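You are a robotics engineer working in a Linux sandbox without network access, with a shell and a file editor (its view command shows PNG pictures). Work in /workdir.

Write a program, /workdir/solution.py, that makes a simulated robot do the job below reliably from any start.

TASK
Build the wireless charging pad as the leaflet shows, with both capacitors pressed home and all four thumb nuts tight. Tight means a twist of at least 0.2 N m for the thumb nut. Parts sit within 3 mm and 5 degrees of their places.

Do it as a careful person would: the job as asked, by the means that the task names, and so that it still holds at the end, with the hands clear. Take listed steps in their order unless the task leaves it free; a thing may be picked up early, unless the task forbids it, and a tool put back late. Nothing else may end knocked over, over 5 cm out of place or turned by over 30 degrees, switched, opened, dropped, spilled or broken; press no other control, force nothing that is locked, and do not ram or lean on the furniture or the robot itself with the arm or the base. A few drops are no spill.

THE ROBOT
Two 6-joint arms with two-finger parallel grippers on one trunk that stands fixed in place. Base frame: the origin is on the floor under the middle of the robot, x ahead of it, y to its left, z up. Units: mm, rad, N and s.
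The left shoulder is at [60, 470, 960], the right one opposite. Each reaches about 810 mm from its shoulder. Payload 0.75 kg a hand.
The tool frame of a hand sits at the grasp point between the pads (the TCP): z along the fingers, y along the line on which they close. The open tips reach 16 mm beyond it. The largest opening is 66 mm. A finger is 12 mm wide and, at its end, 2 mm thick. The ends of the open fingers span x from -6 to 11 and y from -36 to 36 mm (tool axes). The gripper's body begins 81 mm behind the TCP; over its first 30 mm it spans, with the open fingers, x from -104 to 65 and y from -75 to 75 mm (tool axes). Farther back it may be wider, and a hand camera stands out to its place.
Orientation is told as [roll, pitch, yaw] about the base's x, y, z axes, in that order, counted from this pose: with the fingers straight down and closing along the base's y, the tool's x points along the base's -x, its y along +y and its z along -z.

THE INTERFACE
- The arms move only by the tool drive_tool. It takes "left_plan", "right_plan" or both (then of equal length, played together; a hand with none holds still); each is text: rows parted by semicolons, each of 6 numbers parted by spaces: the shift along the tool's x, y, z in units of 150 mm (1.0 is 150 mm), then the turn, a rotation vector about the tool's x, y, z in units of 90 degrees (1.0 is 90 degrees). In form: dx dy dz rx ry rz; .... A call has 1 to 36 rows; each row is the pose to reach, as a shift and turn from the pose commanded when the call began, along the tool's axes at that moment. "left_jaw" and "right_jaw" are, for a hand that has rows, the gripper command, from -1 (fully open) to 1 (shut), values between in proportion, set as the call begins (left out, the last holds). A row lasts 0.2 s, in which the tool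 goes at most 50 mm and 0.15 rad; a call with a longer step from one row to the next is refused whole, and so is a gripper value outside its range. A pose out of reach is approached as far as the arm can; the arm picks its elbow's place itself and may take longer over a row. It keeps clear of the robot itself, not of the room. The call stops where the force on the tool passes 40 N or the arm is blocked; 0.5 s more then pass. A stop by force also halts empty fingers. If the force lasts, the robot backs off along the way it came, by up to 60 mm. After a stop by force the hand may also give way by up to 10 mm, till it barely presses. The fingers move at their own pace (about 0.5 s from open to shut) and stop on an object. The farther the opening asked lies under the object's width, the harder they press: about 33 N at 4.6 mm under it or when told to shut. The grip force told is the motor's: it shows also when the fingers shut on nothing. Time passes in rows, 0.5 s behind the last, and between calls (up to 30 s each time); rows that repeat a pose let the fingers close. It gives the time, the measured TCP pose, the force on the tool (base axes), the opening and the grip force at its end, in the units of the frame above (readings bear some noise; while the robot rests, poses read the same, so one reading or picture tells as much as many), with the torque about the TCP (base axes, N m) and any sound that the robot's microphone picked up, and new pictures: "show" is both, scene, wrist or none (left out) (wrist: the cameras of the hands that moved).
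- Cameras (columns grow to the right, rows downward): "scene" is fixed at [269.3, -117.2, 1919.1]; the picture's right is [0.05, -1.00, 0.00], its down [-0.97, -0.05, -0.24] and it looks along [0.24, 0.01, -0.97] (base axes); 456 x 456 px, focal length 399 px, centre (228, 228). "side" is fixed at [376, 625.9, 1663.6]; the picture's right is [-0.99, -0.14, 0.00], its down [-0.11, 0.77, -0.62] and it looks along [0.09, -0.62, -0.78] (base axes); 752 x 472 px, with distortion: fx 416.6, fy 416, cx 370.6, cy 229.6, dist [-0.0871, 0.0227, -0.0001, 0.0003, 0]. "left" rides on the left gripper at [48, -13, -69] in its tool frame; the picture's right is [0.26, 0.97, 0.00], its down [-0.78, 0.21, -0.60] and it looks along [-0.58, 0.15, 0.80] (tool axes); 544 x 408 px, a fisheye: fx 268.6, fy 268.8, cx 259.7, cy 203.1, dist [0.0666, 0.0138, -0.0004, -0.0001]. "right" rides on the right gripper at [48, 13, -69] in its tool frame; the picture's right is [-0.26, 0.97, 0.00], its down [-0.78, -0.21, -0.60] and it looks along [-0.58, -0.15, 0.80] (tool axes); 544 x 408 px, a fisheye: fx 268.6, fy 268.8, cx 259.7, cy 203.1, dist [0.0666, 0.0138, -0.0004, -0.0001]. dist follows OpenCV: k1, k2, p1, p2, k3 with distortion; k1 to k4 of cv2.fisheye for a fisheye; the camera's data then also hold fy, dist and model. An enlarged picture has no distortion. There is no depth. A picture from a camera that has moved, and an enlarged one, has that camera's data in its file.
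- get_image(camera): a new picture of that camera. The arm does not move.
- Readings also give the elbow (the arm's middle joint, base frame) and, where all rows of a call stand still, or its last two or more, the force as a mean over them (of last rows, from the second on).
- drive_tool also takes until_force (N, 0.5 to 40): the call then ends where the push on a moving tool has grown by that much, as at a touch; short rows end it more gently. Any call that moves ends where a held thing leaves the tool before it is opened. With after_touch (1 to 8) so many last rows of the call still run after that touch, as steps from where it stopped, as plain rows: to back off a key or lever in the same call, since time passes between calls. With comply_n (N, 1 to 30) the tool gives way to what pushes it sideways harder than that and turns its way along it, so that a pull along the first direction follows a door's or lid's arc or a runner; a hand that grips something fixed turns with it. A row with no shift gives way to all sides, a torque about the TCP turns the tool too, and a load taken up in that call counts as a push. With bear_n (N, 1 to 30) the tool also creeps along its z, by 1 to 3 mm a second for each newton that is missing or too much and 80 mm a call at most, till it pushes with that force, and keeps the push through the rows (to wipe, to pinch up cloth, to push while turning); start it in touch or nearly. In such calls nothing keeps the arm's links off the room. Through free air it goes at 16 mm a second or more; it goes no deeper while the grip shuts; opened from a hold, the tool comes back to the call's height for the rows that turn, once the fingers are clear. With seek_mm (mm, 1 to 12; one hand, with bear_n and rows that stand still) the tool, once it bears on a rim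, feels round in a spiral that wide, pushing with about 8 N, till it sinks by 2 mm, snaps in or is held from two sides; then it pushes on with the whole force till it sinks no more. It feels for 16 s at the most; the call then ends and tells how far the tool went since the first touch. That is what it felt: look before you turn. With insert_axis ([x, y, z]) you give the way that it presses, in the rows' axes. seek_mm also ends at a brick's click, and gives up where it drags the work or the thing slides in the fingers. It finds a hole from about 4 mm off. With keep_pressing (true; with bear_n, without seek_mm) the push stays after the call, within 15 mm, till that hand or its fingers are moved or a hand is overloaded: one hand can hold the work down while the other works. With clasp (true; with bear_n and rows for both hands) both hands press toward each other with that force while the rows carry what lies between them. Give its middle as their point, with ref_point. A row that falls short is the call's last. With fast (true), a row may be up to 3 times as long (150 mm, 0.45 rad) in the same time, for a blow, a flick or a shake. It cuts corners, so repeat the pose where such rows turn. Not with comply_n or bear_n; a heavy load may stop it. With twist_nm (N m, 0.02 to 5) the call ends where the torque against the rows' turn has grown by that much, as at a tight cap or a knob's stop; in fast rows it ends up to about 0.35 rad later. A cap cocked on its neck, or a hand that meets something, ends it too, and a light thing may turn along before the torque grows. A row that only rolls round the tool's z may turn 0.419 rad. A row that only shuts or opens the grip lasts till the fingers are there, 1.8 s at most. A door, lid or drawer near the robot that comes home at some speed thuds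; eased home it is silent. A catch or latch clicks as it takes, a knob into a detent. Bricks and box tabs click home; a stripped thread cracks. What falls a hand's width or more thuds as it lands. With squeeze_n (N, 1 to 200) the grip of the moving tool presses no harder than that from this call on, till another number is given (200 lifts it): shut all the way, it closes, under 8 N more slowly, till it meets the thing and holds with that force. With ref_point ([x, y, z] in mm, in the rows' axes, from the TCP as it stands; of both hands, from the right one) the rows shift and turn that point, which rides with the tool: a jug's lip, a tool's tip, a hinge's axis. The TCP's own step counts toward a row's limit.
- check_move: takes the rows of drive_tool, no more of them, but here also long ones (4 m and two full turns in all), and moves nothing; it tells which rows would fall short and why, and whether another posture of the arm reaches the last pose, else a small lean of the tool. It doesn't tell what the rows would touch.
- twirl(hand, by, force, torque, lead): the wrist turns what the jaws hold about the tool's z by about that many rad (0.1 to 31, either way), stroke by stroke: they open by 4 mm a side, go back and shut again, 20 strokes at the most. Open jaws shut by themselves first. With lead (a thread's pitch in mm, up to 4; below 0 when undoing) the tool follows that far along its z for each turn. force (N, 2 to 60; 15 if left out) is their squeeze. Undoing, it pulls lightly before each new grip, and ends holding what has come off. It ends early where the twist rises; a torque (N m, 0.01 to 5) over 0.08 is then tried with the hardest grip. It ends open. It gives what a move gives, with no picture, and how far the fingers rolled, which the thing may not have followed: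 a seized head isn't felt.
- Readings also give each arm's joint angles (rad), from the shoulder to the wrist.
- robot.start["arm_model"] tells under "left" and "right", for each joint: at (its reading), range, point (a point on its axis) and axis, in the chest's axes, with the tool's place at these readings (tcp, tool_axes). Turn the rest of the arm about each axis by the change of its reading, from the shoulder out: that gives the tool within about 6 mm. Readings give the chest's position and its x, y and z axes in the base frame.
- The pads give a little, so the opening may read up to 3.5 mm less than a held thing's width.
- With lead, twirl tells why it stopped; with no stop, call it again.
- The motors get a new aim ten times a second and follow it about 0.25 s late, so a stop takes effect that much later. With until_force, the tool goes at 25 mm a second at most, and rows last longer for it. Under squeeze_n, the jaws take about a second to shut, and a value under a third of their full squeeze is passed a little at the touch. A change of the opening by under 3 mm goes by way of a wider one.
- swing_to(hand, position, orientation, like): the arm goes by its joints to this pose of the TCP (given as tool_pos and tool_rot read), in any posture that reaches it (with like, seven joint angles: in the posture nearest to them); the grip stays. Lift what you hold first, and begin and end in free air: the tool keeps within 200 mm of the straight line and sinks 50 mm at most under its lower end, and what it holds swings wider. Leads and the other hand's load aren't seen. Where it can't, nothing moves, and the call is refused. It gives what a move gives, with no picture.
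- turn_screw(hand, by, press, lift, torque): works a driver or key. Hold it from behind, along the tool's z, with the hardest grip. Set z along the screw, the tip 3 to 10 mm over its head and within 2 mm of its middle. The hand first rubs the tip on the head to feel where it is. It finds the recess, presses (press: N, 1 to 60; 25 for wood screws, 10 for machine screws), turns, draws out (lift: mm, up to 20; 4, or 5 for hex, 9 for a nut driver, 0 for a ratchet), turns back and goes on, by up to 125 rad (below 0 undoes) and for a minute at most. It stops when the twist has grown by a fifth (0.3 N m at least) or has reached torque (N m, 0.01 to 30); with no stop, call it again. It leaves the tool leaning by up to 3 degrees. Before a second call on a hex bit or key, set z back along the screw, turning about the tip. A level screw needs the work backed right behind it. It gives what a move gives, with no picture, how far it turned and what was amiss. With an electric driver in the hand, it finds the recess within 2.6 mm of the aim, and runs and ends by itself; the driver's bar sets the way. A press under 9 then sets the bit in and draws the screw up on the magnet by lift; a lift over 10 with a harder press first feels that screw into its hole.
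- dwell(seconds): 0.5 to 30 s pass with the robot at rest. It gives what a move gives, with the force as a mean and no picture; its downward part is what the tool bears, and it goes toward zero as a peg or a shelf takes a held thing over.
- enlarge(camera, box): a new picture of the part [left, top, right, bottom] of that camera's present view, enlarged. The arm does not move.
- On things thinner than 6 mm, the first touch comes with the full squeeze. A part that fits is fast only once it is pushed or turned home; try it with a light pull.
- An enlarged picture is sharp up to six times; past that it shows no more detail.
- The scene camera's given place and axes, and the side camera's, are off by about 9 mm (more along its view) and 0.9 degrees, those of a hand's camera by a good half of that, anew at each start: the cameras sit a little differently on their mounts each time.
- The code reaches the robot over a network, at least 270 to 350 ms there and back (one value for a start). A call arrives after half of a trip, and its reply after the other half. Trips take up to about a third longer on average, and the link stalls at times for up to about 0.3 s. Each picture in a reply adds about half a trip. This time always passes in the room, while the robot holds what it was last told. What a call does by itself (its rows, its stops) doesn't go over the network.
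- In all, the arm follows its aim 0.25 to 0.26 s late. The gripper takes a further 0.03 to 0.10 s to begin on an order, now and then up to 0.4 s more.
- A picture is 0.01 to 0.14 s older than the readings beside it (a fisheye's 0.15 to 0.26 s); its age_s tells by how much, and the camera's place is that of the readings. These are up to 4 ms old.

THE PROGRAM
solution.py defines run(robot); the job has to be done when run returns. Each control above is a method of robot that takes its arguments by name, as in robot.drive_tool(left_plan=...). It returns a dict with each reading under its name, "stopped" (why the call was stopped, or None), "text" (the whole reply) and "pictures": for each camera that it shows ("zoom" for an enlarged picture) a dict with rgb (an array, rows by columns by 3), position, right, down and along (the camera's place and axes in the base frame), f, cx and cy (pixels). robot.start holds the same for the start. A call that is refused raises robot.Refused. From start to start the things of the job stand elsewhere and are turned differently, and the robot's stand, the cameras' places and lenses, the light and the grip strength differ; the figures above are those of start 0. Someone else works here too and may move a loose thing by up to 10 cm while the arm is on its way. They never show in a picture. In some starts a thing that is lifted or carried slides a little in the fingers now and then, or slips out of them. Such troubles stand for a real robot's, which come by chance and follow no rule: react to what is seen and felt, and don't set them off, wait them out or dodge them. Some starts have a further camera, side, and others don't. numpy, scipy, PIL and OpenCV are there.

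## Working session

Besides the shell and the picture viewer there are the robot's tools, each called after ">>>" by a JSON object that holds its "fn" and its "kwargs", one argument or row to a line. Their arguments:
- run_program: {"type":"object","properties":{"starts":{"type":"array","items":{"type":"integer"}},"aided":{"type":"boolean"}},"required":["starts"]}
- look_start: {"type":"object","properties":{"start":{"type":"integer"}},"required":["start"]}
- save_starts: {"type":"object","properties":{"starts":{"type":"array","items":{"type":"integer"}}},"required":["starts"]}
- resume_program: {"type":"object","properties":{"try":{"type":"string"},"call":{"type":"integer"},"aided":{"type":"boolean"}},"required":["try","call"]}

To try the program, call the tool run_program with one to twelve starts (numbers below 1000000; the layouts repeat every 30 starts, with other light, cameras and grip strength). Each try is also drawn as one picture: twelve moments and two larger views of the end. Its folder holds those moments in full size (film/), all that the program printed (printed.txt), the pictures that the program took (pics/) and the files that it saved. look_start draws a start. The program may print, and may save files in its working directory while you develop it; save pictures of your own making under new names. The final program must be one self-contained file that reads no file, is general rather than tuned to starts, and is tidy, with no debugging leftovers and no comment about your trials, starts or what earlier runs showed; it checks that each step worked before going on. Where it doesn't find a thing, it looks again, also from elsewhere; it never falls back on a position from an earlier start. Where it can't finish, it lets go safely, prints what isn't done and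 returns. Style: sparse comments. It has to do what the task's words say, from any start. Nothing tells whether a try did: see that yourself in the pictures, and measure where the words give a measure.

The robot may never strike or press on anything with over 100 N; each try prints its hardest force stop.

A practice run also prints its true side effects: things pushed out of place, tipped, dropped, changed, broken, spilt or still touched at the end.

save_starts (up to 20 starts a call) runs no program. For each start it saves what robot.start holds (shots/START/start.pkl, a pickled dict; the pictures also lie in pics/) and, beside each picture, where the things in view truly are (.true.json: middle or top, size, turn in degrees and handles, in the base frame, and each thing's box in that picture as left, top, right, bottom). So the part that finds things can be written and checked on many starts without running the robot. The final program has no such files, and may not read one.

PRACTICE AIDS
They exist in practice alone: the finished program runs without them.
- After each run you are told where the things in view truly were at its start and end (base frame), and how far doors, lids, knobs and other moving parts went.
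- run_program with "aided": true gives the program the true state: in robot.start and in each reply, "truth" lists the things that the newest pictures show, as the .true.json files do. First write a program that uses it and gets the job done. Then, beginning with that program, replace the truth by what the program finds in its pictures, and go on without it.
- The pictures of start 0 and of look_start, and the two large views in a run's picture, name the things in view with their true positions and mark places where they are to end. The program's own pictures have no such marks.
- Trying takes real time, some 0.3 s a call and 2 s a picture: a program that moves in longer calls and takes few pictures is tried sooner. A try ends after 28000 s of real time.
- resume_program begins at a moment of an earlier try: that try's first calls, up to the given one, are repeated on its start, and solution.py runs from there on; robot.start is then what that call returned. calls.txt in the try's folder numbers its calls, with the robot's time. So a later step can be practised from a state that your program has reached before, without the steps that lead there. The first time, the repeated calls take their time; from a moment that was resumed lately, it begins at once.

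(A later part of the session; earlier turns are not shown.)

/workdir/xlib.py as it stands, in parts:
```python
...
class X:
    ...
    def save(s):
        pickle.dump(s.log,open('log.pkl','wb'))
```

>>> {"fn": "run_program", "kwargs": {
  "starts": [3008,3010,3011,3012,3014,3018,3020,3021,3023,3027]
}}

```text
start 3008: the program ran to its end; ended at 1945 s after 609 calls; force stops 0; side effects: none; picture: runs/032_start3008/film.png
truly, at the start (base frame, mm): pad base middle [539.0, -17.0, 774.0], turned -94.0 degrees; ferrite bar middle [480.0, 429.0, 746.0], turned 21.0 degrees; ferrite bar middle [447.0, 322.0, 751.0], turned 172.0 degrees; ferrite bar middle [346.0, 322.0, 751.0], turned 103.0 degrees; ferrite bar middle [296.0, 147.0, 746.0], turned 109.0 degrees; ferrite bar middle [376.0, 26.0, 746.0], turned -12.0 degrees; ferrite bar middle [327.0, -96.0, 746.0], turned 168.0 degrees; copper coil middle [531.0, 210.0, 757.0], turned -90.0 degrees; clear cover middle [553.0, -276.0, 770.0], turned -89.0 degrees; spacer middle [373.0, -23.0, 760.0], turned -64.0 degrees; spacer middle [314.0, -419.0, 760.0], turned 42.0 degrees; spacer middle [304.0, -216.0, 760.0], turned 55.0 degrees; spacer middle [468.0, -468.0, 760.0], turned 149.0 degrees; film capacitor middle [725.0, 296.0, 758.0], turned -126.0 degrees; film capacitor middle [681.0, 412.0, 758.0], turned -140.0 degrees; thumb nut middle [315.0, 40.0, 747.0], turned -172.0 degrees
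truly, at the end (base frame, mm): pad base middle [405.0, 4.0, 774.0], turned -93.0 degrees; ferrite bar middle [423.0, 27.0, 757.0], turned -152.0 degrees; ferrite bar middle [342.0, 31.0, 757.0], turned 148.0 degrees; ferrite bar middle [421.0, -20.0, 757.0], turned -33.0 degrees; ferrite bar middle [340.0, -16.0, 757.0], turned 28.0 degrees; ferrite bar middle [379.0, -42.0, 757.0], turned -92.0 degrees; copper coil middle [398.0, 4.0, 775.0], turned -93.0 degrees; clear cover middle [381.0, 6.0, 802.0], turned -92.0 degrees; spacer middle [315.0, 83.0, 771.0], turned -100.0 degrees; spacer middle [455.0, 77.0, 771.0], turned -111.0 degrees; spacer middle [448.0, -71.0, 771.0], turned 51.0 degrees; spacer middle [308.0, -65.0, 771.0], turned -156.0 degrees; film capacitor middle [498.0, -60.0, 770.0], turned 87.0 degrees; film capacitor middle [504.0, 60.0, 770.0], turned 87.0 degrees; thumb nut middle [455.0, 76.0, 802.0], turned 115.0 degrees; thumb nut middle [448.0, -72.0, 802.0], turned -11.0 degrees

start 3010: the program ran to its end; ended at 1943 s after 632 calls; force stops 0; side effects: none; picture: runs/032_start3010/film.png
truly, at the start (base frame, mm): pad base middle [535.0, 85.0, 774.0], turned -98.0 degrees; ferrite bar middle [459.0, 589.0, 746.0], turned -92.0 degrees; ferrite bar middle [371.0, 167.0, 746.0], turned -134.0 degrees; ferrite bar middle [533.0, 449.0, 751.0], turned 119.0 degrees; ferrite bar middle [474.0, 434.0, 751.0], turned 151.0 degrees; ferrite bar middle [430.0, 292.0, 751.0], turned 0.0 degrees; ferrite bar middle [749.0, 349.0, 746.0], turned -27.0 degrees; copper coil middle [581.0, 310.0, 757.0], turned -90.0 degrees; clear cover middle [591.0, -175.0, 770.0], turned -90.0 degrees; spacer middle [351.0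, 119.0, 760.0], turned -15.0 degrees; spacer middle [347.0, -288.0, 760.0], turned -159.0 degrees; spacer middle [453.0, -398.0, 760.0], turned -13.0 degrees; spacer middle [368.0, -219.0, 760.0], turned -113.0 degrees; film capacitor middle [609.0, 527.0, 758.0], turned -56.0 degrees; film capacitor middle [762.0, 425.0, 758.0], turned 53.0 degrees; thumb nut middle [463.0, -324.0, 747.0], turned 80.0 degrees
truly, at the end (base frame, mm): pad base middle [431.0, 52.0, 774.0], turned -91.0 degrees; ferrite bar middle [366.0, 30.0, 757.0], turned 29.0 degrees; ferrite bar middle [406.0, 6.0, 757.0], turned 89.0 degrees; ferrite bar middle [447.0, 28.0, 757.0], turned 149.0 degrees; ferrite bar middle [367.0, 77.0, 757.0], turned -31.0 degrees; ferrite bar middle [448.0, 75.0, 757.0], turned 29.0 degrees; copper coil middle [423.0, 52.0, 775.0], turned -91.0 degrees; clear cover middle [406.0, 54.0, 802.0], turned -91.0 degrees; spacer middle [479.0, 125.0, 771.0], turned -1.0 degrees; spacer middle [335.0, -20.0, 771.0], turned -131.0 degrees; spacer middle [475.0, -22.0, 771.0], turned 77.0 degrees; spacer middle [338.0, 128.0, 771.0], turned 20.0 degrees; film capacitor middle [528.0, 110.0, 770.0], turned -91.0 degrees; film capacitor middle [525.0, -10.0, 771.0], turned -91.0 degrees; thumb nut middle [335.0, -20.0, 802.0], turned -4.0 degrees; thumb nut middle [475.0, -23.0, 802.0], turned 12.0 degrees

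start 3011: the program ran to its end; ended at 1897 s after 584 calls; force stops 0; side effects: none; picture: runs/032_start3011/film.png
truly, at the start (base frame, mm): pad base middle [496.0, -39.0, 774.0], turned -89.0 degrees; ferrite bar middle [418.0, 159.0, 751.0], turned -92.0 degrees; ferrite bar middle [380.0, 268.0, 751.0], turned 0.0 degrees; ferrite bar middle [380.0, 226.0, 751.0], turned 0.0 degrees; ferrite bar middle [462.0, 390.0, 746.0], turned -130.0 degrees; ferrite bar middle [538.0, 405.0, 746.0], turned 123.0 degrees; ferrite bar middle [326.0, 1.0, 746.0], turned 111.0 degrees; copper coil middle [531.0, 160.0, 757.0], turned -90.0 degrees; clear cover middle [541.0, -325.0, 770.0], turned -90.0 degrees; spacer middle [311.0, -254.0, 760.0], turned -42.0 degrees; spacer middle [382.0, -529.0, 760.0], turned 57.0 degrees; spacer middle [398.0, -302.0, 765.0], turned -98.0 degrees; spacer middle [366.0, -489.0, 760.0], turned 41.0 degrees; film capacitor middle [560.0, 257.0, 755.0], turned 40.0 degrees; film capacitor middle [320.0, 191.0, 762.0], turned 167.0 degrees; thumb nut middle [378.0, -366.0, 752.0], turned 173.0 degrees
truly, at the end (base frame, mm): pad base middle [412.0, -33.0, 774.0], turned -92.0 degrees; ferrite bar middle [347.0, -53.0, 757.0], turned 28.0 degrees; ferrite bar middle [387.0, -78.0, 757.0], turned 88.0 degrees; ferrite bar middle [349.0, -6.0, 757.0], turned -32.0 degrees; ferrite bar middle [430.0, -10.0, 757.0], turned 27.0 degrees; ferrite bar middle [428.0, -57.0, 757.0], turned 147.0 degrees; ferrite bar middle [390.0, 16.0, 757.0], turned 88.0 degrees; copper coil middle [404.0, -32.0, 775.0], turned -92.0 degrees; clear cover middle [388.0, -32.0, 802.0], turned -93.0 degrees; spacer middle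 [461.0, 40.0, 771.0], turned -124.0 degrees; spacer middle [315.0, -103.0, 771.0], turned 130.0 degrees; spacer middle [322.0, 46.0, 771.0], turned -101.0 degrees; spacer middle [455.0, -108.0, 771.0], turned 87.0 degrees; film capacitor middle [506.0, -96.0, 770.0], turned -92.0 degrees; film capacitor middle [511.0, 24.0, 770.0], turned -92.0 degrees; thumb nut middle [455.0, -108.0, 802.0], turned -175.0 degrees

start 3012: the program ran to its end; ended at 1918 s after 608 calls; force stops 0; side effects: none; picture: runs/032_start3012/film.png
truly, at the start (base frame, mm): pad base middle [556.0, 105.0, 774.0], turned -89.0 degrees; ferrite bar middle [354.0, 381.0, 746.0], turned -84.0 degrees; ferrite bar middle [410.0, 371.0, 751.0], turned 156.0 degrees; ferrite bar middle [766.0, 414.0, 746.0], turned 8.0 degrees; ferrite bar middle [540.0, 413.0, 751.0], turned -20.0 degrees; ferrite bar middle [386.0, 8.0, 746.0], turned 85.0 degrees; ferrite bar middle [364.0, 233.0, 746.0], turned -69.0 degrees; copper coil middle [581.0, 310.0, 757.0], turned -90.0 degrees; clear cover middle [605.0, -180.0, 770.0], turned -90.0 degrees; spacer middle [499.0, -205.0, 765.0], turned -95.0 degrees; spacer middle [609.0, -298.0, 765.0], turned -37.0 degrees; spacer middle [392.0, 160.0, 760.0], turned 54.0 degrees; spacer middle [363.0, -110.0, 760.0], turned 26.0 degrees; film capacitor middle [693.0, 516.0, 758.0], turned -172.0 degrees; film capacitor middle [560.0, 562.0, 758.0], turned -46.0 degrees; thumb nut middle [366.0, -161.0, 747.0], turned -14.0 degrees
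truly, at the end (base frame, mm): pad base middle [436.0, 57.0, 774.0], turned -86.0 degrees; ferrite bar middle [409.0, 102.0, 757.0], turned -86.0 degrees; ferrite bar middle [373.0, 29.0, 757.0], turned 34.0 degrees; ferrite bar middle [416.0, 8.0, 757.0], turned -86.0 degrees; ferrite bar middle [454.0, 35.0, 757.0], turned -26.0 degrees; ferrite bar middle [370.0, 76.0, 757.0], turned 154.0 degrees; ferrite bar middle [451.0, 81.0, 757.0], turned 34.0 degrees; copper coil middle [428.0, 56.0, 775.0], turned -86.0 degrees; clear cover middle [412.0, 55.0, 802.0], turned -86.0 degrees; spacer middle [487.0, -14.0, 771.0], turned -45.0 degrees; spacer middle [337.0, 123.0, 771.0], turned 44.0 degrees; spacer middle [477.0, 134.0, 771.0], turned 61.0 degrees; spacer middle [347.0, -24.0, 771.0], turned 32.0 degrees; film capacitor middle [527.0, 123.0, 770.0], turned 94.0 degrees; film capacitor middle [536.0, 4.0, 770.0], turned -87.0 degrees; thumb nut middle [476.0, 134.0, 802.0], turned -98.0 degrees

start 3014: the program ran to its end; ended at 2190 s after 707 calls; force stops 0; side effects: none; picture: runs/032_start3014/film.png
truly, at the start (base frame, mm): pad base middle [500.0, 90.0, 774.0], turned -90.0 degrees; ferrite bar middle [336.0, 150.0, 746.0], turned -1.0 degrees; ferrite bar middle [348.0, 330.0, 751.0], turned 74.0 degrees; ferrite bar middle [293.0, 255.0, 746.0], turned -77.0 degrees; ferrite bar middle [432.0, 557.0, 746.0], turned -64.0 degrees; ferrite bar middle [297.0, 490.0, 746.0], turned 68.0 degrees; ferrite bar middle [380.0, 250.0, 751.0], turned 0.0 degrees; copper coil middle [531.0, 310.0, 757.0], turned -90.0 degrees; clear cover middle [541.0, -175.0, 770.0], turned -90.0 degrees; spacer middle [652.0, -108.0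, 760.0], turned -179.0 degrees; spacer middle [295.0, -358.0, 760.0], turned -43.0 degrees; spacer middle [426.0, -255.0, 765.0], turned 5.0 degrees; spacer middle [307.0, -126.0, 760.0], turned -90.0 degrees; film capacitor middle [704.0, 347.0, 758.0], turned -97.0 degrees; film capacitor middle [434.0, 454.0, 763.0], turned -103.0 degrees; thumb nut middle [346.0, 66.0, 747.0], turned 88.0 degrees
truly, at the end (base frame, mm): pad base middle [424.0, 57.0, 774.0], turned -87.0 degrees; ferrite bar middle [398.0, 104.0, 757.0], turned -88.0 degrees; ferrite bar middle [358.0, 78.0, 757.0], turned 152.0 degrees; ferrite bar middle [439.0, 82.0, 757.0], turned 33.0 degrees; ferrite bar middle [442.0, 35.0, 757.0], turned -27.0 degrees; ferrite bar middle [360.0, 31.0, 757.0], turned 33.0 degrees; ferrite bar middle [402.0, 10.0, 757.0], turned -87.0 degrees; copper coil middle [416.0, 57.0, 775.0], turned -87.0 degrees; clear cover middle [401.0, 57.0, 802.0], turned -87.0 degrees; spacer middle [327.0, 127.0, 771.0], turned 63.0 degrees; spacer middle [334.0, -20.0, 771.0], turned 18.0 degrees; spacer middle [473.0, -15.0, 771.0], turned -10.0 degrees; spacer middle [467.0, 133.0, 771.0], turned -86.0 degrees; film capacitor middle [517.0, 122.0, 770.0], turned 92.0 degrees; film capacitor middle [522.0, 2.0, 770.0], turned -87.0 degrees; thumb nut middle [466.0, 133.0, 802.0], turned 19.0 degrees

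start 3018: the program ran to its end; ended at 1980 s after 633 calls; force stops 0; side effects: none; picture: runs/032_start3018/film.png
truly, at the start (base frame, mm): pad base middle [507.0, 28.0, 774.0], turned -88.0 degrees; ferrite bar middle [349.0, 514.0, 746.0], turned 64.0 degrees; ferrite bar middle [495.0, 499.0, 746.0], turned -63.0 degrees; ferrite bar middle [383.0, 204.0, 751.0], turned -153.0 degrees; ferrite bar middle [466.0, 413.0, 751.0], turned 48.0 degrees; ferrite bar middle [298.0, 422.0, 746.0], turned 113.0 degrees; ferrite bar middle [324.0, 26.0, 746.0], turned 6.0 degrees; copper coil middle [531.0, 260.0, 757.0], turned -90.0 degrees; clear cover middle [541.0, -225.0, 770.0], turned -90.0 degrees; spacer middle [504.0, -339.0, 765.0], turned -169.0 degrees; spacer middle [408.0, -398.0, 760.0], turned 120.0 degrees; spacer middle [577.0, -101.0, 765.0], turned -124.0 degrees; spacer middle [364.0, -56.0, 760.0], turned 62.0 degrees; film capacitor middle [400.0, 292.0, 763.0], turned 167.0 degrees; film capacitor middle [294.0, 336.0, 758.0], turned -84.0 degrees; thumb nut middle [305.0, -27.0, 747.0], turned -133.0 degrees
truly, at the end (base frame, mm): pad base middle [416.0, 11.0, 774.0], turned -86.0 degrees; ferrite bar middle [349.0, 29.0, 757.0], turned -26.0 degrees; ferrite bar middle [434.0, -12.0, 757.0], turned 154.0 degrees; ferrite bar middle [353.0, -18.0, 757.0], turned 34.0 degrees; ferrite bar middle [388.0, 55.0, 757.0], turned -86.0 degrees; ferrite bar middle [431.0, 35.0, 757.0], turned 34.0 degrees; ferrite bar middle [395.0, -38.0, 757.0], turned 94.0 degrees; copper coil middle [408.0, 10.0, 775.0], turned -86.0 degrees; clear cover middle [392.0, 9.0, 802.0], turned -86.0 degrees; spacer middle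 [467.0, -59.0, 771.0], turned -150.0 degrees; spacer middle [327.0, -71.0, 771.0], turned 170.0 degrees; spacer middle [456.0, 88.0, 771.0], turned -137.0 degrees; spacer middle [317.0, 78.0, 771.0], turned 98.0 degrees; film capacitor middle [515.0, -42.0, 770.0], turned 94.0 degrees; film capacitor middle [507.0, 78.0, 770.0], turned 94.0 degrees; thumb nut middle [316.0, 78.0, 802.0], turned -140.0 degrees

start 3020: the program ran to its end; ended at 1728 s after 555 calls; force stops 0; side effects: none; picture: runs/032_start3020/film.png
truly, at the start (base frame, mm): pad base middle [497.0, 83.0, 774.0], turned -93.0 degrees; ferrite bar middle [301.0, 464.0, 746.0], turned 100.0 degrees; ferrite bar middle [310.0, 242.0, 746.0], turned 100.0 degrees; ferrite bar middle [486.0, 432.0, 751.0], turned -93.0 degrees; ferrite bar middle [588.0, 561.0, 746.0], turned 115.0 degrees; ferrite bar middle [439.0, 425.0, 751.0], turned 82.0 degrees; ferrite bar middle [416.0, 533.0, 746.0], turned -25.0 degrees; copper coil middle [531.0, 310.0, 757.0], turned -90.0 degrees; clear cover middle [541.0, -175.0, 770.0], turned -90.0 degrees; spacer middle [335.0, 114.0, 760.0], turned 68.0 degrees; spacer middle [415.0, -216.0, 765.0], turned -61.0 degrees; spacer middle [420.0, -297.0, 765.0], turned 87.0 degrees; spacer middle [297.0, -230.0, 760.0], turned 59.0 degrees; film capacitor middle [521.0, 524.0, 758.0], turned -139.0 degrees; film capacitor middle [343.0, 529.0, 758.0], turned -157.0 degrees; thumb nut middle [401.0, -56.0, 752.0], turned -52.0 degrees
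truly, at the end (base frame, mm): pad base middle [419.0, 57.0, 774.0], turned -89.0 degrees; ferrite bar middle [354.0, 32.0, 757.0], turned -148.0 degrees; ferrite bar middle [353.0, 79.0, 757.0], turned 151.0 degrees; ferrite bar middle [396.0, 10.0, 757.0], turned -89.0 degrees; ferrite bar middle [436.0, 34.0, 757.0], turned 151.0 degrees; ferrite bar middle [394.0, 104.0, 757.0], turned 91.0 degrees; ferrite bar middle [435.0, 81.0, 757.0], turned 31.0 degrees; copper coil middle [411.0, 57.0, 775.0], turned -89.0 degrees; clear cover middle [395.0, 57.0, 802.0], turned -89.0 degrees; spacer middle [463.0, 133.0, 771.0], turned 86.0 degrees; spacer middle [467.0, -15.0, 771.0], turned -89.0 degrees; spacer middle [323.0, 129.0, 771.0], turned 30.0 degrees; spacer middle [326.0, -19.0, 771.0], turned 76.0 degrees; film capacitor middle [513.0, 120.0, 771.0], turned 91.0 degrees; film capacitor middle [516.0, 0.0, 770.0], turned -89.0 degrees; thumb nut middle [323.0, 129.0, 802.0], turned -121.0 degrees

start 3021: the program ran to its end; ended at 2053 s after 655 calls; force stops 0; side effects: none; picture: runs/032_start3021/film.png
truly, at the start (base frame, mm): pad base middle [568.0, 28.0, 774.0], turned -85.0 degrees; ferrite bar middle [554.0, 509.0, 746.0], turned -91.0 degrees; ferrite bar middle [479.0, 493.0, 746.0], turned -112.0 degrees; ferrite bar middle [407.0, 268.0, 746.0], turned 98.0 degrees; ferrite bar middle [448.0, 212.0, 751.0], turned 82.0 degrees; ferrite bar middle [544.0, 408.0, 751.0], turned -30.0 degrees; ferrite bar middle [420.0, 96.0, 746.0], turned -99.0 degrees; copper coil middle [631.0, 260.0, 757.0], turned -90.0 degrees; clear cover middle [641.0, -225.0, 770.0], turned -90.0 degrees; spacer middle [416.0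, -170.0, 760.0], turned -126.0 degrees; spacer middle [486.0, -175.0, 765.0], turned 110.0 degrees; spacer middle [556.0, -442.0, 760.0], turned 133.0 degrees; spacer middle [446.0, -320.0, 765.0], turned -79.0 degrees; film capacitor middle [765.0, 354.0, 758.0], turned -42.0 degrees; film capacitor middle [659.0, 476.0, 758.0], turned -32.0 degrees; thumb nut middle [399.0, -348.0, 747.0], turned 66.0 degrees
truly, at the end (base frame, mm): pad base middle [479.0, 8.0, 774.0], turned -90.0 degrees; ferrite bar middle [496.0, -16.0, 757.0], turned 150.0 degrees; ferrite bar middle [455.0, -39.0, 757.0], turned -90.0 degrees; ferrite bar middle [496.0, 31.0, 757.0], turned 30.0 degrees; ferrite bar middle [415.0, -15.0, 757.0], turned 30.0 degrees; ferrite bar middle [415.0, 31.0, 757.0], turned -30.0 degrees; ferrite bar middle [456.0, 55.0, 757.0], turned -90.0 degrees; copper coil middle [472.0, 8.0, 775.0], turned -90.0 degrees; clear cover middle [455.0, 8.0, 802.0], turned -90.0 degrees; spacer middle [385.0, -66.0, 771.0], turned -111.0 degrees; spacer middle [385.0, 82.0, 771.0], turned 108.0 degrees; spacer middle [525.0, -66.0, 771.0], turned 178.0 degrees; spacer middle [526.0, 82.0, 771.0], turned 66.0 degrees; film capacitor middle [575.0, 67.0, 770.0], turned -90.0 degrees; film capacitor middle [575.0, -53.0, 770.0], turned 90.0 degrees; thumb nut middle [385.0, -66.0, 802.0], turned 72.0 degrees

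start 3023: the program ran to its end; ended at 2186 s after 705 calls; force stops 0; side effects: none; picture: runs/032_start3023/film.png
truly, at the start (base frame, mm): pad base middle [483.0, -99.0, 774.0], turned -85.0 degrees; ferrite bar middle [544.0, 342.0, 746.0], turned -111.0 degrees; ferrite bar middle [309.0, 42.0, 746.0], turned -67.0 degrees; ferrite bar middle [501.0, 240.0, 751.0], turned 102.0 degrees; ferrite bar middle [397.0, 346.0, 746.0], turned 98.0 degrees; ferrite bar middle [400.0, 88.0, 751.0], turned -157.0 degrees; ferrite bar middle [402.0, 166.0, 751.0], turned -126.0 degrees; copper coil middle [531.0, 110.0, 757.0], turned -90.0 degrees; clear cover middle [541.0, -375.0, 770.0], turned -90.0 degrees; spacer middle [442.0, -578.0, 760.0], turned -63.0 degrees; spacer middle [317.0, -75.0, 760.0], turned 159.0 degrees; spacer middle [314.0, -204.0, 760.0], turned -11.0 degrees; spacer middle [437.0, -257.0, 765.0], turned 38.0 degrees; film capacitor middle [296.0, 182.0, 758.0], turned 74.0 degrees; film capacitor middle [500.0, 337.0, 758.0], turned 96.0 degrees; thumb nut middle [312.0, -478.0, 747.0], turned 34.0 degrees
truly, at the end (base frame, mm): pad base middle [413.0, -72.0, 774.0], turned -90.0 degrees; ferrite bar middle [430.0, -49.0, 757.0], turned -150.0 degrees; ferrite bar middle [389.0, -120.0, 757.0], turned -90.0 degrees; ferrite bar middle [430.0, -96.0, 757.0], turned 150.0 degrees; ferrite bar middle [348.0, -49.0, 757.0], turned 150.0 degrees; copper coil middle [405.0, -72.0, 775.0], turned -91.0 degrees; clear cover middle [390.0, -72.0, 802.0], turned -90.0 degrees; spacer middle [319.0, -146.0, 771.0], turned 10.0 degrees; spacer middle [459.0, -147.0, 771.0], turned 145.0 degrees; spacer middle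 [320.0, 3.0, 771.0], turned 2.0 degrees; spacer middle [460.0, 2.0, 771.0], turned 97.0 degrees; film capacitor middle [509.0, -133.0, 770.0], turned 90.0 degrees; film capacitor middle [510.0, -13.0, 770.0], turned -91.0 degrees; thumb nut middle [319.0, -146.0, 802.0], turned 54.0 degrees; thumb nut middle [320.0, 2.0, 802.0], turned -3.0 degrees; thumb nut middle [459.0, -147.0, 802.0], turned 177.0 degrees

start 3027: the program ran to its end; ended at 1662 s after 533 calls; force stops 0; side effects: none; picture: runs/032_start3027/film.png
truly, at the start (base frame, mm): pad base middle [493.0, 31.0, 774.0], turned -90.0 degrees; ferrite bar middle [373.0, 513.0, 746.0], turned 31.0 degrees; ferrite bar middle [399.0, 400.0, 751.0], turned 48.0 degrees; ferrite bar middle [547.0, 363.0, 751.0], turned -173.0 degrees; ferrite bar middle [304.0, 348.0, 746.0], turned -43.0 degrees; ferrite bar middle [337.0, 83.0, 746.0], turned 106.0 degrees; ferrite bar middle [412.0, 247.0, 751.0], turned 97.0 degrees; copper coil middle [531.0, 260.0, 757.0], turned -90.0 degrees; clear cover middle [533.0, -220.0, 770.0], turned -93.0 degrees; spacer middle [525.0, -333.0, 765.0], turned -130.0 degrees; spacer middle [396.0, -219.0, 765.0], turned 151.0 degrees; spacer middle [390.0, -286.0, 765.0], turned 35.0 degrees; spacer middle [405.0, -338.0, 765.0], turned -47.0 degrees; film capacitor middle [706.0, 365.0, 758.0], turned 37.0 degrees; film capacitor middle [475.0, 375.0, 763.0], turned 161.0 degrees; thumb nut middle [397.0, -149.0, 752.0], turned 165.0 degrees
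truly, at the end (base frame, mm): pad base middle [412.0, 22.0, 774.0], turned -89.0 degrees; ferrite bar middle [348.0, -2.0, 757.0], turned 31.0 degrees; ferrite bar middle [390.0, -25.0, 757.0], turned 91.0 degrees; ferrite bar middle [429.0, 46.0, 757.0], turned 31.0 degrees; ferrite bar middle [347.0, 44.0, 757.0], turned -29.0 degrees; ferrite bar middle [388.0, 69.0, 757.0], turned 91.0 degrees; ferrite bar middle [430.0, 0.0, 757.0], turned 151.0 degrees; copper coil middle [405.0, 22.0, 775.0], turned -89.0 degrees; clear cover middle [388.0, 23.0, 802.0], turned -89.0 degrees; spacer middle [317.0, 94.0, 771.0], turned -99.0 degrees; spacer middle [460.0, -50.0, 771.0], turned 167.0 degrees; spacer middle [457.0, 98.0, 771.0], turned -173.0 degrees; spacer middle [320.0, -54.0, 771.0], turned 0.0 degrees; film capacitor middle [509.0, -35.0, 770.0], turned -88.0 degrees; film capacitor middle [507.0, 85.0, 770.0], turned -89.0 degrees; thumb nut middle [460.0, -51.0, 802.0], turned 140.0 degrees
```

```bash
cd /workdir; md5sum solution.py final_v1.py; ls runs | grep '^032'; for d in runs/032_start*; do echo "== $d"; cat $d/printed.txt; done; ls runs/032_start3023; wc -l solution.py
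```

```text
8c554100bda4a098504a66eb5067171f  solution.py
8c554100bda4a098504a66eb5067171f  final_v1.py
032_start3008
032_start3010
032_start3011
032_start3012
032_start3014
032_start3018
032_start3020
032_start3021
032_start3023
032_start3027
== runs/032_start3008
== runs/032_start3010
== runs/032_start3011
== runs/032_start3012
== runs/032_start3014
== runs/032_start3018
== runs/032_start3020
== runs/032_start3021
== runs/032_start3023
== runs/032_start3027
calls.txt
film
film.png
pics
printed.txt
solution.py
2208 solution.py
```

View /workdir/runs/032_start3023/film.png

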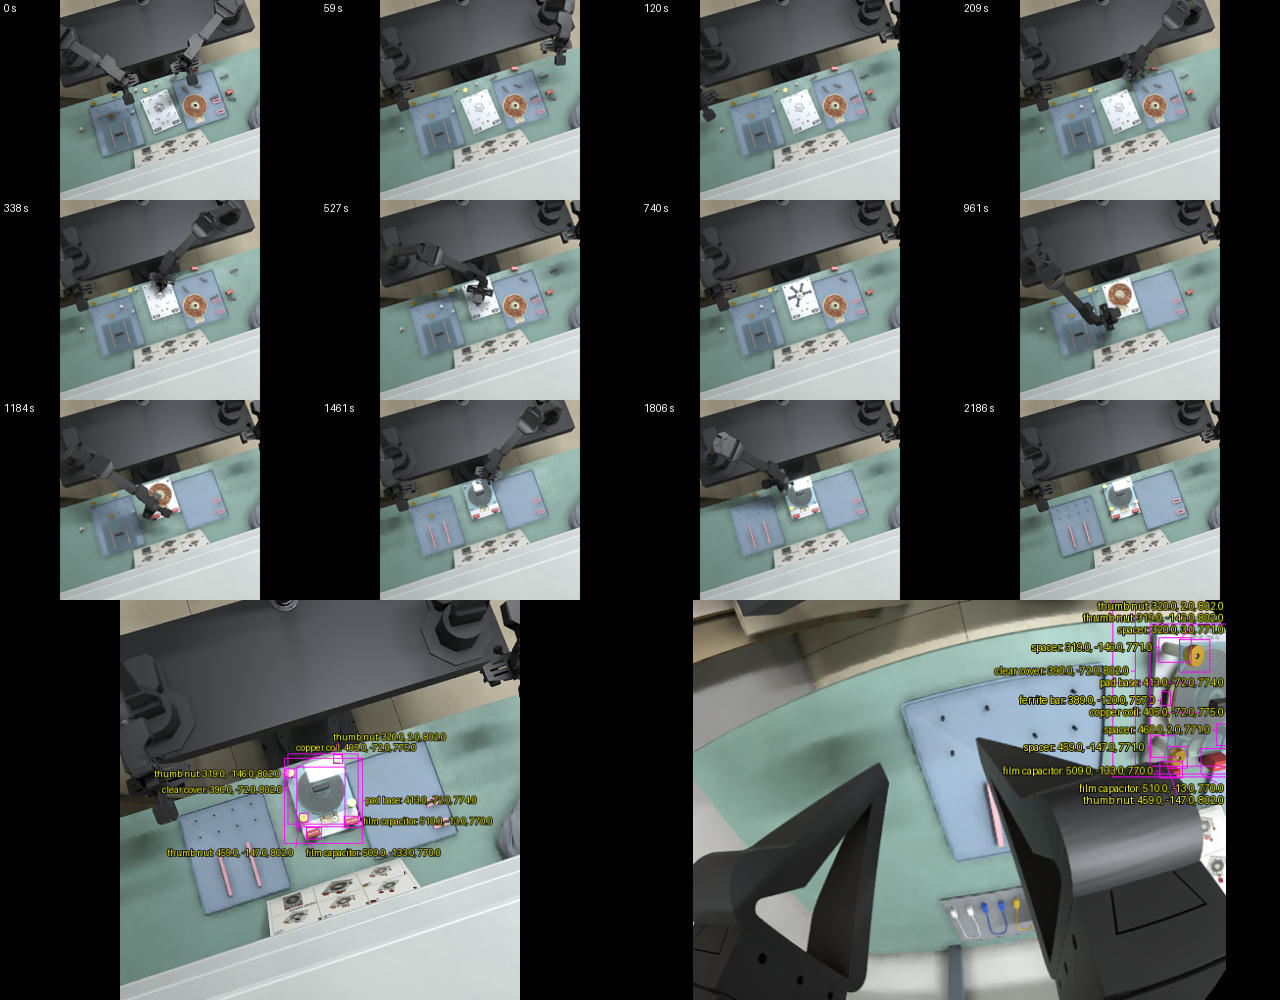

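```bash
cd /workdir; ls runs/032_start3023/film; ls runs/032_start3023/pics | tail -12; tail -30 runs/032_start3023/calls.txt | cut -c1-220; ls
```

```text
00_0s.png
01_59s.png
02_120s.png
03_209s.png
04_338s.png
05_527s.png
06_740s.png
07_961s.png
08_1184s.png
09_1461s.png
10_1806s.png
11_2186s.png
749_right.json
749_right.png
751_right.json
751_right.png
753_right.json
753_right.png
755_right.json
755_right.png
769_right.json
769_right.png
770_right.json
770_right.png
676 2097.9 s drive_tool
677 2101.3 s drive_tool
678 2106.6 s drive_tool
679 2110.0 s drive_tool
680 2115.2 s drive_tool
681 2118.6 s drive_tool
682 2123.9 s drive_tool
683 2127.3 s drive_tool
684 2132.6 s drive_tool
685 2136.2 s drive_tool
686 2141.4 s drive_tool
687 2144.8 s drive_tool
688 2150.1 s drive_tool
689 2153.5 s drive_tool
690 2155.5 s drive_tool
691 2156.9 s drive_tool
692 2158.3 s drive_tool
693 2159.7 s drive_tool
694 2161.1 s drive_tool
695 2162.3 s drive_tool
696 2163.5 s drive_tool
697 2164.7 s drive_tool
698 2166.0 s drive_tool
699 2167.2 s drive_tool
700 2168.4 s drive_tool
701 2169.6 s drive_tool
702 2171.4 s drive_tool
703 2174.1 s drive_tool
704 2180.0 s drive_tool
705 2185.7 s drive_tool
__pycache__
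build.sh
c1.py
c10.py
c11.py
c12.py
c13.py
c14.py
c15.py
c16.py
c2.py
c3.py
c4.py
c5.py
c6.py
c7.py
c8.py
c9.py
caps.pkl
cx.py
d1.py
d2.py
d3.py
d4.py
d5.py
d6.py
d6a.txt
d7.py
e1.py
e10.py
e100.py
e101.py
e102.py
e103.py
e104.py
e11.py
e12.py
e13.py
e2.py
e3.py
e4.py
e5.py
e6.py
e7.py
e8.py
e9.py
e99.py
ed.py
f1.py
f2.py
f3.py
fin.py
final.py
final_v1.py
g1.py
g2.py
g3.py
geo.py
h1.py
ins.pkl
j1.py
kin.py
lg.py
lint.py
m1.py
mont.py
n1.py
n2.py
n3.py
o.sh
off.py
old
p0.py
p1.py
p2.py
p3.py
pics
pl.py
q1.py
q2.py
q3.py
q4.py
rp.py
runs
s1.py
s2.py
s3.py
s4.py
shots
sn.py
solution.py
src
st.py
start0
t.py
t1.py
t10.py
t11.py
t12.py
t2.py
t3.py
t4.py
t5.py
t6.py
t7.py
t8.py
t9.py
tw.py
u1.py
u10.py
u11.py
u12.py
u13.py
u14.py
u2.py
u3.py
u4.py
u5.py
u6.py
u7.py
u8.py
u9.py
v
w1.py
w2.py
w3.py
w4.py
w5.py
w6.py
w7.py
w8.py
x11.py
x12.py
x13.py
x14.py
x15.py
x16.py
x7.py
xlib.py
```

```bash
cd /workdir; python3 - <<'E'
from PIL import Image, ImageDraw
import glob, os
ds=sorted(glob.glob('runs/032_start*'))
for d in ds:
    fs=sorted(glob.glob(d+'/film/*.png'))
    print(d, Image.open(fs[-1]).size, [os.path.basename(f) for f in fs][-7:], len(glob.glob(d+'/pics/*.png')), sorted(os.path.basename(p) for p in glob.glob(d+'/pics/*.png') if 'scene' in p or 'zoom' in p)[-6:])
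W=5
ims=[Image.open(sorted(glob.glob(d+'/film/*.png'))[-1]).convert('RGB') for d in ds]
w,h=ims[0].size
M=Image.new('RGB',(W*400,2*400))
for i,(d,im) in enumerate(zip(ds,ims)):
    t=im.resize((400,400),Image.LANCZOS); ImageDraw.Draw(t).text((4,4),d[-4:],fill=(255,255,0))
    M.paste(t,((i%W)*400,(i//W)*400))
M.save('v/end032.png')
E
```

```text
runs/032_start3008 (640, 400) ['05_468s.png', '06_644s.png', '07_895s.png', '08_1109s.png', '09_1365s.png', '10_1604s.png', '11_1945s.png'] 261 ['000_scene.png']
runs/032_start3010 (640, 400) ['05_475s.png', '06_659s.png', '07_906s.png', '08_1122s.png', '09_1391s.png', '10_1624s.png', '11_1943s.png'] 276 ['000_scene.png']
runs/032_start3011 (640, 400) ['05_423s.png', '06_663s.png', '07_864s.png', '08_1064s.png', '09_1319s.png', '10_1547s.png', '11_1897s.png'] 261 ['000_scene.png']
runs/032_start3012 (640, 400) ['05_471s.png', '06_647s.png', '07_888s.png', '08_1100s.png', '09_1367s.png', '10_1603s.png', '11_1918s.png'] 272 ['000_scene.png']
runs/032_start3014 (640, 400) ['05_527s.png', '06_734s.png', '07_954s.png', '08_1178s.png', '09_1460s.png', '10_1796s.png', '11_2190s.png'] 320 ['000_scene.png']
runs/032_start3018 (640, 400) ['05_449s.png', '06_696s.png', '07_906s.png', '08_1115s.png', '09_1377s.png', '10_1609s.png', '11_1980s.png'] 286 ['000_scene.png']
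runs/032_start3020 (640, 400) ['05_420s.png', '06_581s.png', '07_839s.png', '08_985s.png', '09_1214s.png', '10_1419s.png', '11_1728s.png'] 251 ['000_scene.png']
runs/032_start3021 (640, 400) ['05_502s.png', '06_696s.png', '07_954s.png', '08_1174s.png', '09_1454s.png', '10_1703s.png', '11_2053s.png'] 291 ['000_scene.png']
runs/032_start3023 (640, 400) ['05_527s.png', '06_740s.png', '07_961s.png', '08_1184s.png', '09_1461s.png', '10_1806s.png', '11_2186s.png'] 318 ['000_scene.png']
runs/032_start3027 (640, 400) ['05_377s.png', '06_591s.png', '07_814s.png', '08_1008s.png', '09_1179s.png', '10_1454s.png', '11_1662s.png'] 236 ['000_scene.png']
```

View /workdir/v/end032.png

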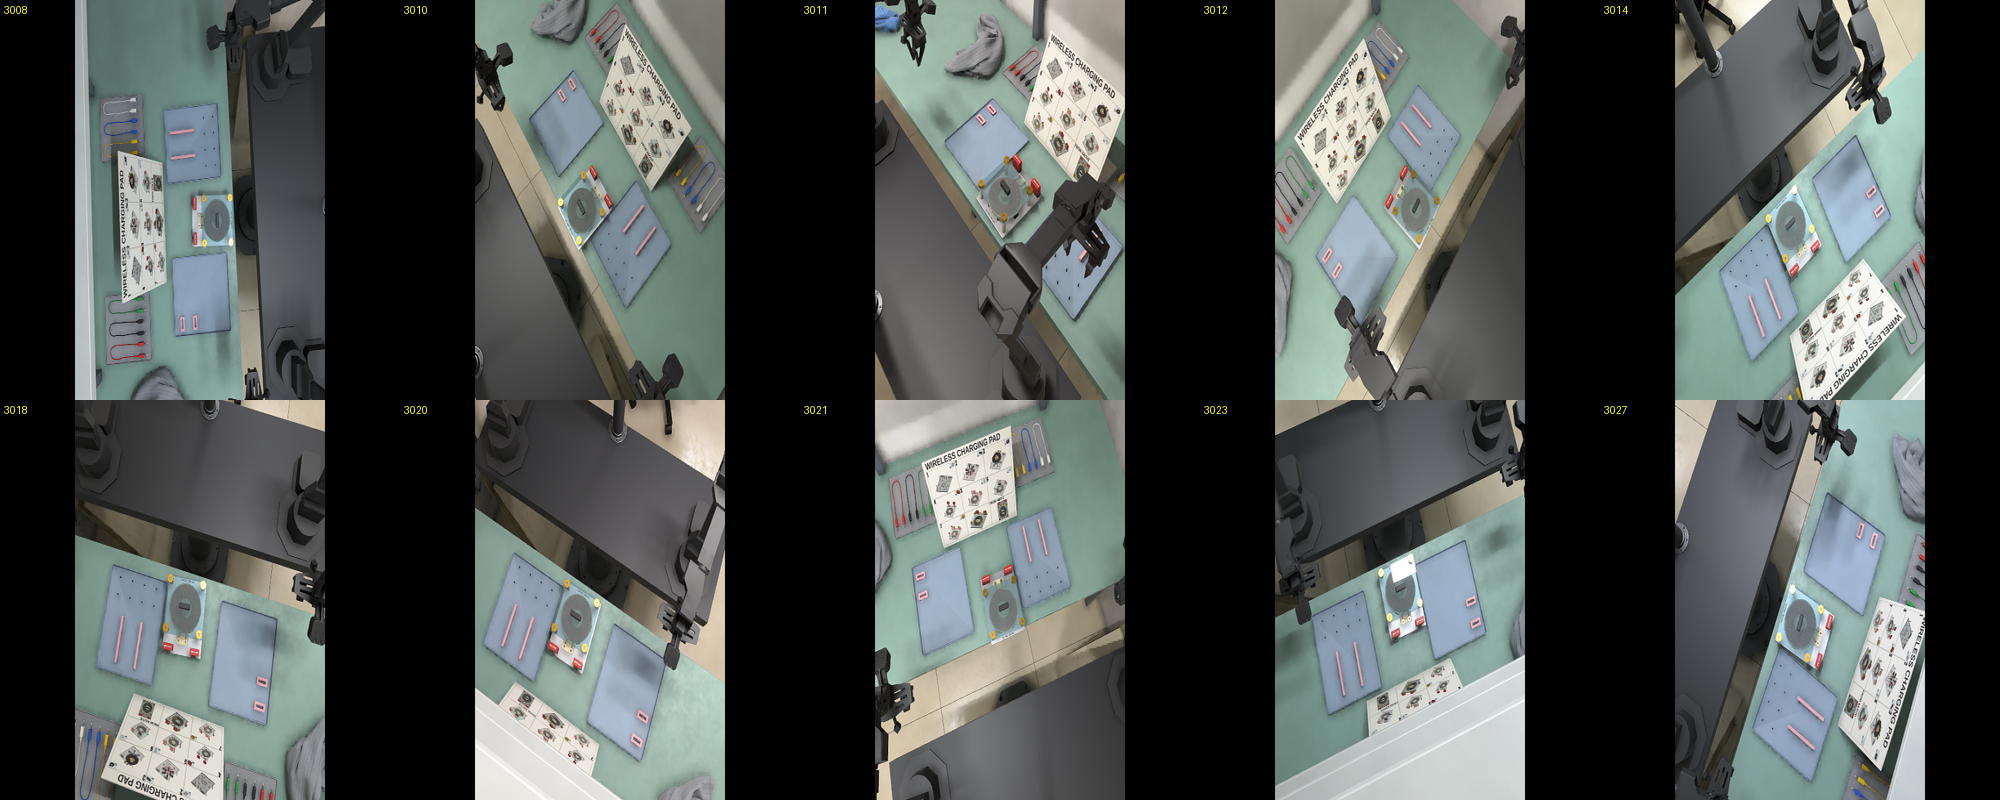

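```bash
cd /workdir; ls -la --time-style=full-iso runs | tail -45 | cut -c30-; ls src; wc -l src/*; cat build.sh; cat final.py | head -60
```

```text
96 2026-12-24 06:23:38.710542588 +0000 026_start6
96 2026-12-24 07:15:41.026656706 +0000 027_start60
96 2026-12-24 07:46:27.330724187 +0000 027_start63
96 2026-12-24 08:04:58.342764793 +0000 027_start64
96 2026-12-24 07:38:25.466706575 +0000 027_start65
96 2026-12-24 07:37:50.282705289 +0000 027_start68
96 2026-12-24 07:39:07.438708109 +0000 027_start70
96 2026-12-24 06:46:16.070592198 +0000 027_start75
96 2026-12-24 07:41:44.514713850 +0000 027_start76
96 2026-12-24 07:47:03.878725523 +0000 027_start81
96 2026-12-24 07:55:39.714744376 +0000 027_start83
96 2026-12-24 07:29:47.138687631 +0000 027_start87
96 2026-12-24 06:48:18.742596682 +0000 027_start89
96 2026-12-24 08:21:53.162801884 +0000 028_start64
96 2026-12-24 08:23:50.214806162 +0000 029_start64
96 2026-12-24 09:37:25.598967541 +0000 030_start105
96 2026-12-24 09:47:18.294989204 +0000 030_start119
96 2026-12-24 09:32:30.374956751 +0000 030_start62
96 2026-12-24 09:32:30.514956756 +0000 030_start67
96 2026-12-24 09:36:36.146965734 +0000 030_start69
96 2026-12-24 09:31:57.918955565 +0000 030_start77
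96 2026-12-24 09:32:38.582957051 +0000 030_start79
96 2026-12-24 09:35:50.174964053 +0000 030_start82
96 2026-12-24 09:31:03.662953582 +0000 030_start84
96 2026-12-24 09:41:20.666976133 +0000 030_start85
96 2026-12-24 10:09:13.815037285 +0000 030_start86
96 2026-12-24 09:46:27.542987349 +0000 030_start88
96 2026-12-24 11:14:26.483180290 +0000 031_start103
96 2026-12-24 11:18:41.563189613 +0000 031_start106
96 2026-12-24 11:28:48.411211792 +0000 031_start90
96 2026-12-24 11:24:34.747202521 +0000 031_start91
96 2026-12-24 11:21:32.547195862 +0000 031_start93
96 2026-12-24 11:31:32.047217773 +0000 031_start94
96 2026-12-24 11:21:35.059195954 +0000 031_start95
96 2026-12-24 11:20:02.535192572 +0000 031_start96
96 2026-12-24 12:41:55.119372123 +0000 032_start3008
96 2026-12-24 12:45:20.439379627 +0000 032_start3010
96 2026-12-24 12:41:56.239372164 +0000 032_start3011
96 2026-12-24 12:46:03.423381198 +0000 032_start3012
96 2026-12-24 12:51:11.923392474 +0000 032_start3014
96 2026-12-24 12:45:53.335380830 +0000 032_start3018
96 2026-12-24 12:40:50.203369751 +0000 032_start3020
96 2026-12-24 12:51:40.943393535 +0000 032_start3021
96 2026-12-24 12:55:15.587401380 +0000 032_start3023
96 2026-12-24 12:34:45.143356408 +0000 032_start3027
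10_arm.py
20_sight.py
30_parts.py
35_relief.py
40_find.py
45_detect.py
50_plan.py
55_bench.py
60_job.py
70_work.py
dev.py
   371 src/10_arm.py
   291 src/20_sight.py
   146 src/30_parts.py
    62 src/35_relief.py
    87 src/40_find.py
   265 src/45_detect.py
   154 src/50_plan.py
   149 src/55_bench.py
   249 src/60_job.py
   473 src/70_work.py
    94 src/dev.py
  2341 total
#!/bin/bash
# dev build: build.sh ['extra python line' | file ...]
cd /workdir; cat src/[1-9]*.py src/dev.py > solution.py
for x in "$@"; do if [ -f "$x" ]; then cat "$x"; else echo "$x"; fi >> solution.py; done
python3 -m py_compile solution.py
"""Builds the final single file from src/, without the development lines.  usage: final.py [out]"""
import glob, re, sys
text = ''.join(open(f).read() for f in sorted(glob.glob('src/[1-9]*.py')))
def once(a, b):
    global text
    assert text.count(a) == 1, (a, text.count(a))
    text = text.replace(a, b)
once("        if not bench.fixtures:  # dev\n    ", "")
once("stages(self)", "LEAFLET_ORDER")
once("resume(robot) or Job(Spy(robot))", "Job(robot)")
text = text.replace(" as trouble:", ":")
lines = [l for l in text.split('\n') if not re.match(r'\s*(log|snap|checkpoint|watch)\(', l) and not l.endswith('# dev')]
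out = sys.argv[1] if len(sys.argv) > 1 else 'solution.py'
open(out, 'w').write('\n'.join(lines).rstrip('\n') + '\n')
compile(open(out).read(), out, 'exec')
print(out, len(lines), 'lines; longest', max(map(len, lines)))
```

```bash
cd /workdir; ls -d runs/*start6 runs/*start13 runs/*start36 runs/*start43 runs/*start66 runs/*start73 runs/*start96 runs/*start103 2>/dev/null; for s in 96 103; do echo == $s; grep -n -i -E "nut|Not done" runs/031_start$s/printed.txt | tail -40 | cut -c1-200; done
```

```text
runs/010_start13
runs/010_start6
runs/021_start6
runs/023_start13
runs/023_start6
runs/024_start43
runs/025_start13
runs/025_start36
runs/025_start43
runs/025_start6
runs/025_start66
runs/025_start73
runs/026_start13
runs/026_start36
runs/026_start43
runs/026_start6
runs/031_start103
runs/031_start96
== 96
1:Not done, as a thumb nut is stuck fast on the rim of a tray. Still to fit: thumb nut.
== 103
1:Not done, as a thumb nut is stuck fast on the rim of a tray. Still to fit: thumb nut.
```

```bash
cd /workdir; python3 - <<'E'
from PIL import Image, ImageDraw
import glob, os
for s in (3008,3010):
    d=f'runs/032_start{s}'
    fs=sorted(glob.glob(d+'/pics/*.png'))
    fs=[f for f in fs if 'scene' not in f and 'side' not in f]
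    n=len(fs); sel=fs[int(n*.30):int(n*.52):2][:30]
    M=Image.new('RGB',(6*326,5*245))
    for i,f in enumerate(sel):
        t=Image.open(f).convert('RGB').resize((326,245),Image.LANCZOS); ImageDraw.Draw(t).text((4,4),os.path.basename(f),fill=(255,255,0))
        M.paste(t,((i%6)*326,(i//6)*245))
    M.save(f'v/bars{s}.png')
E
```

```text
(no output)
```

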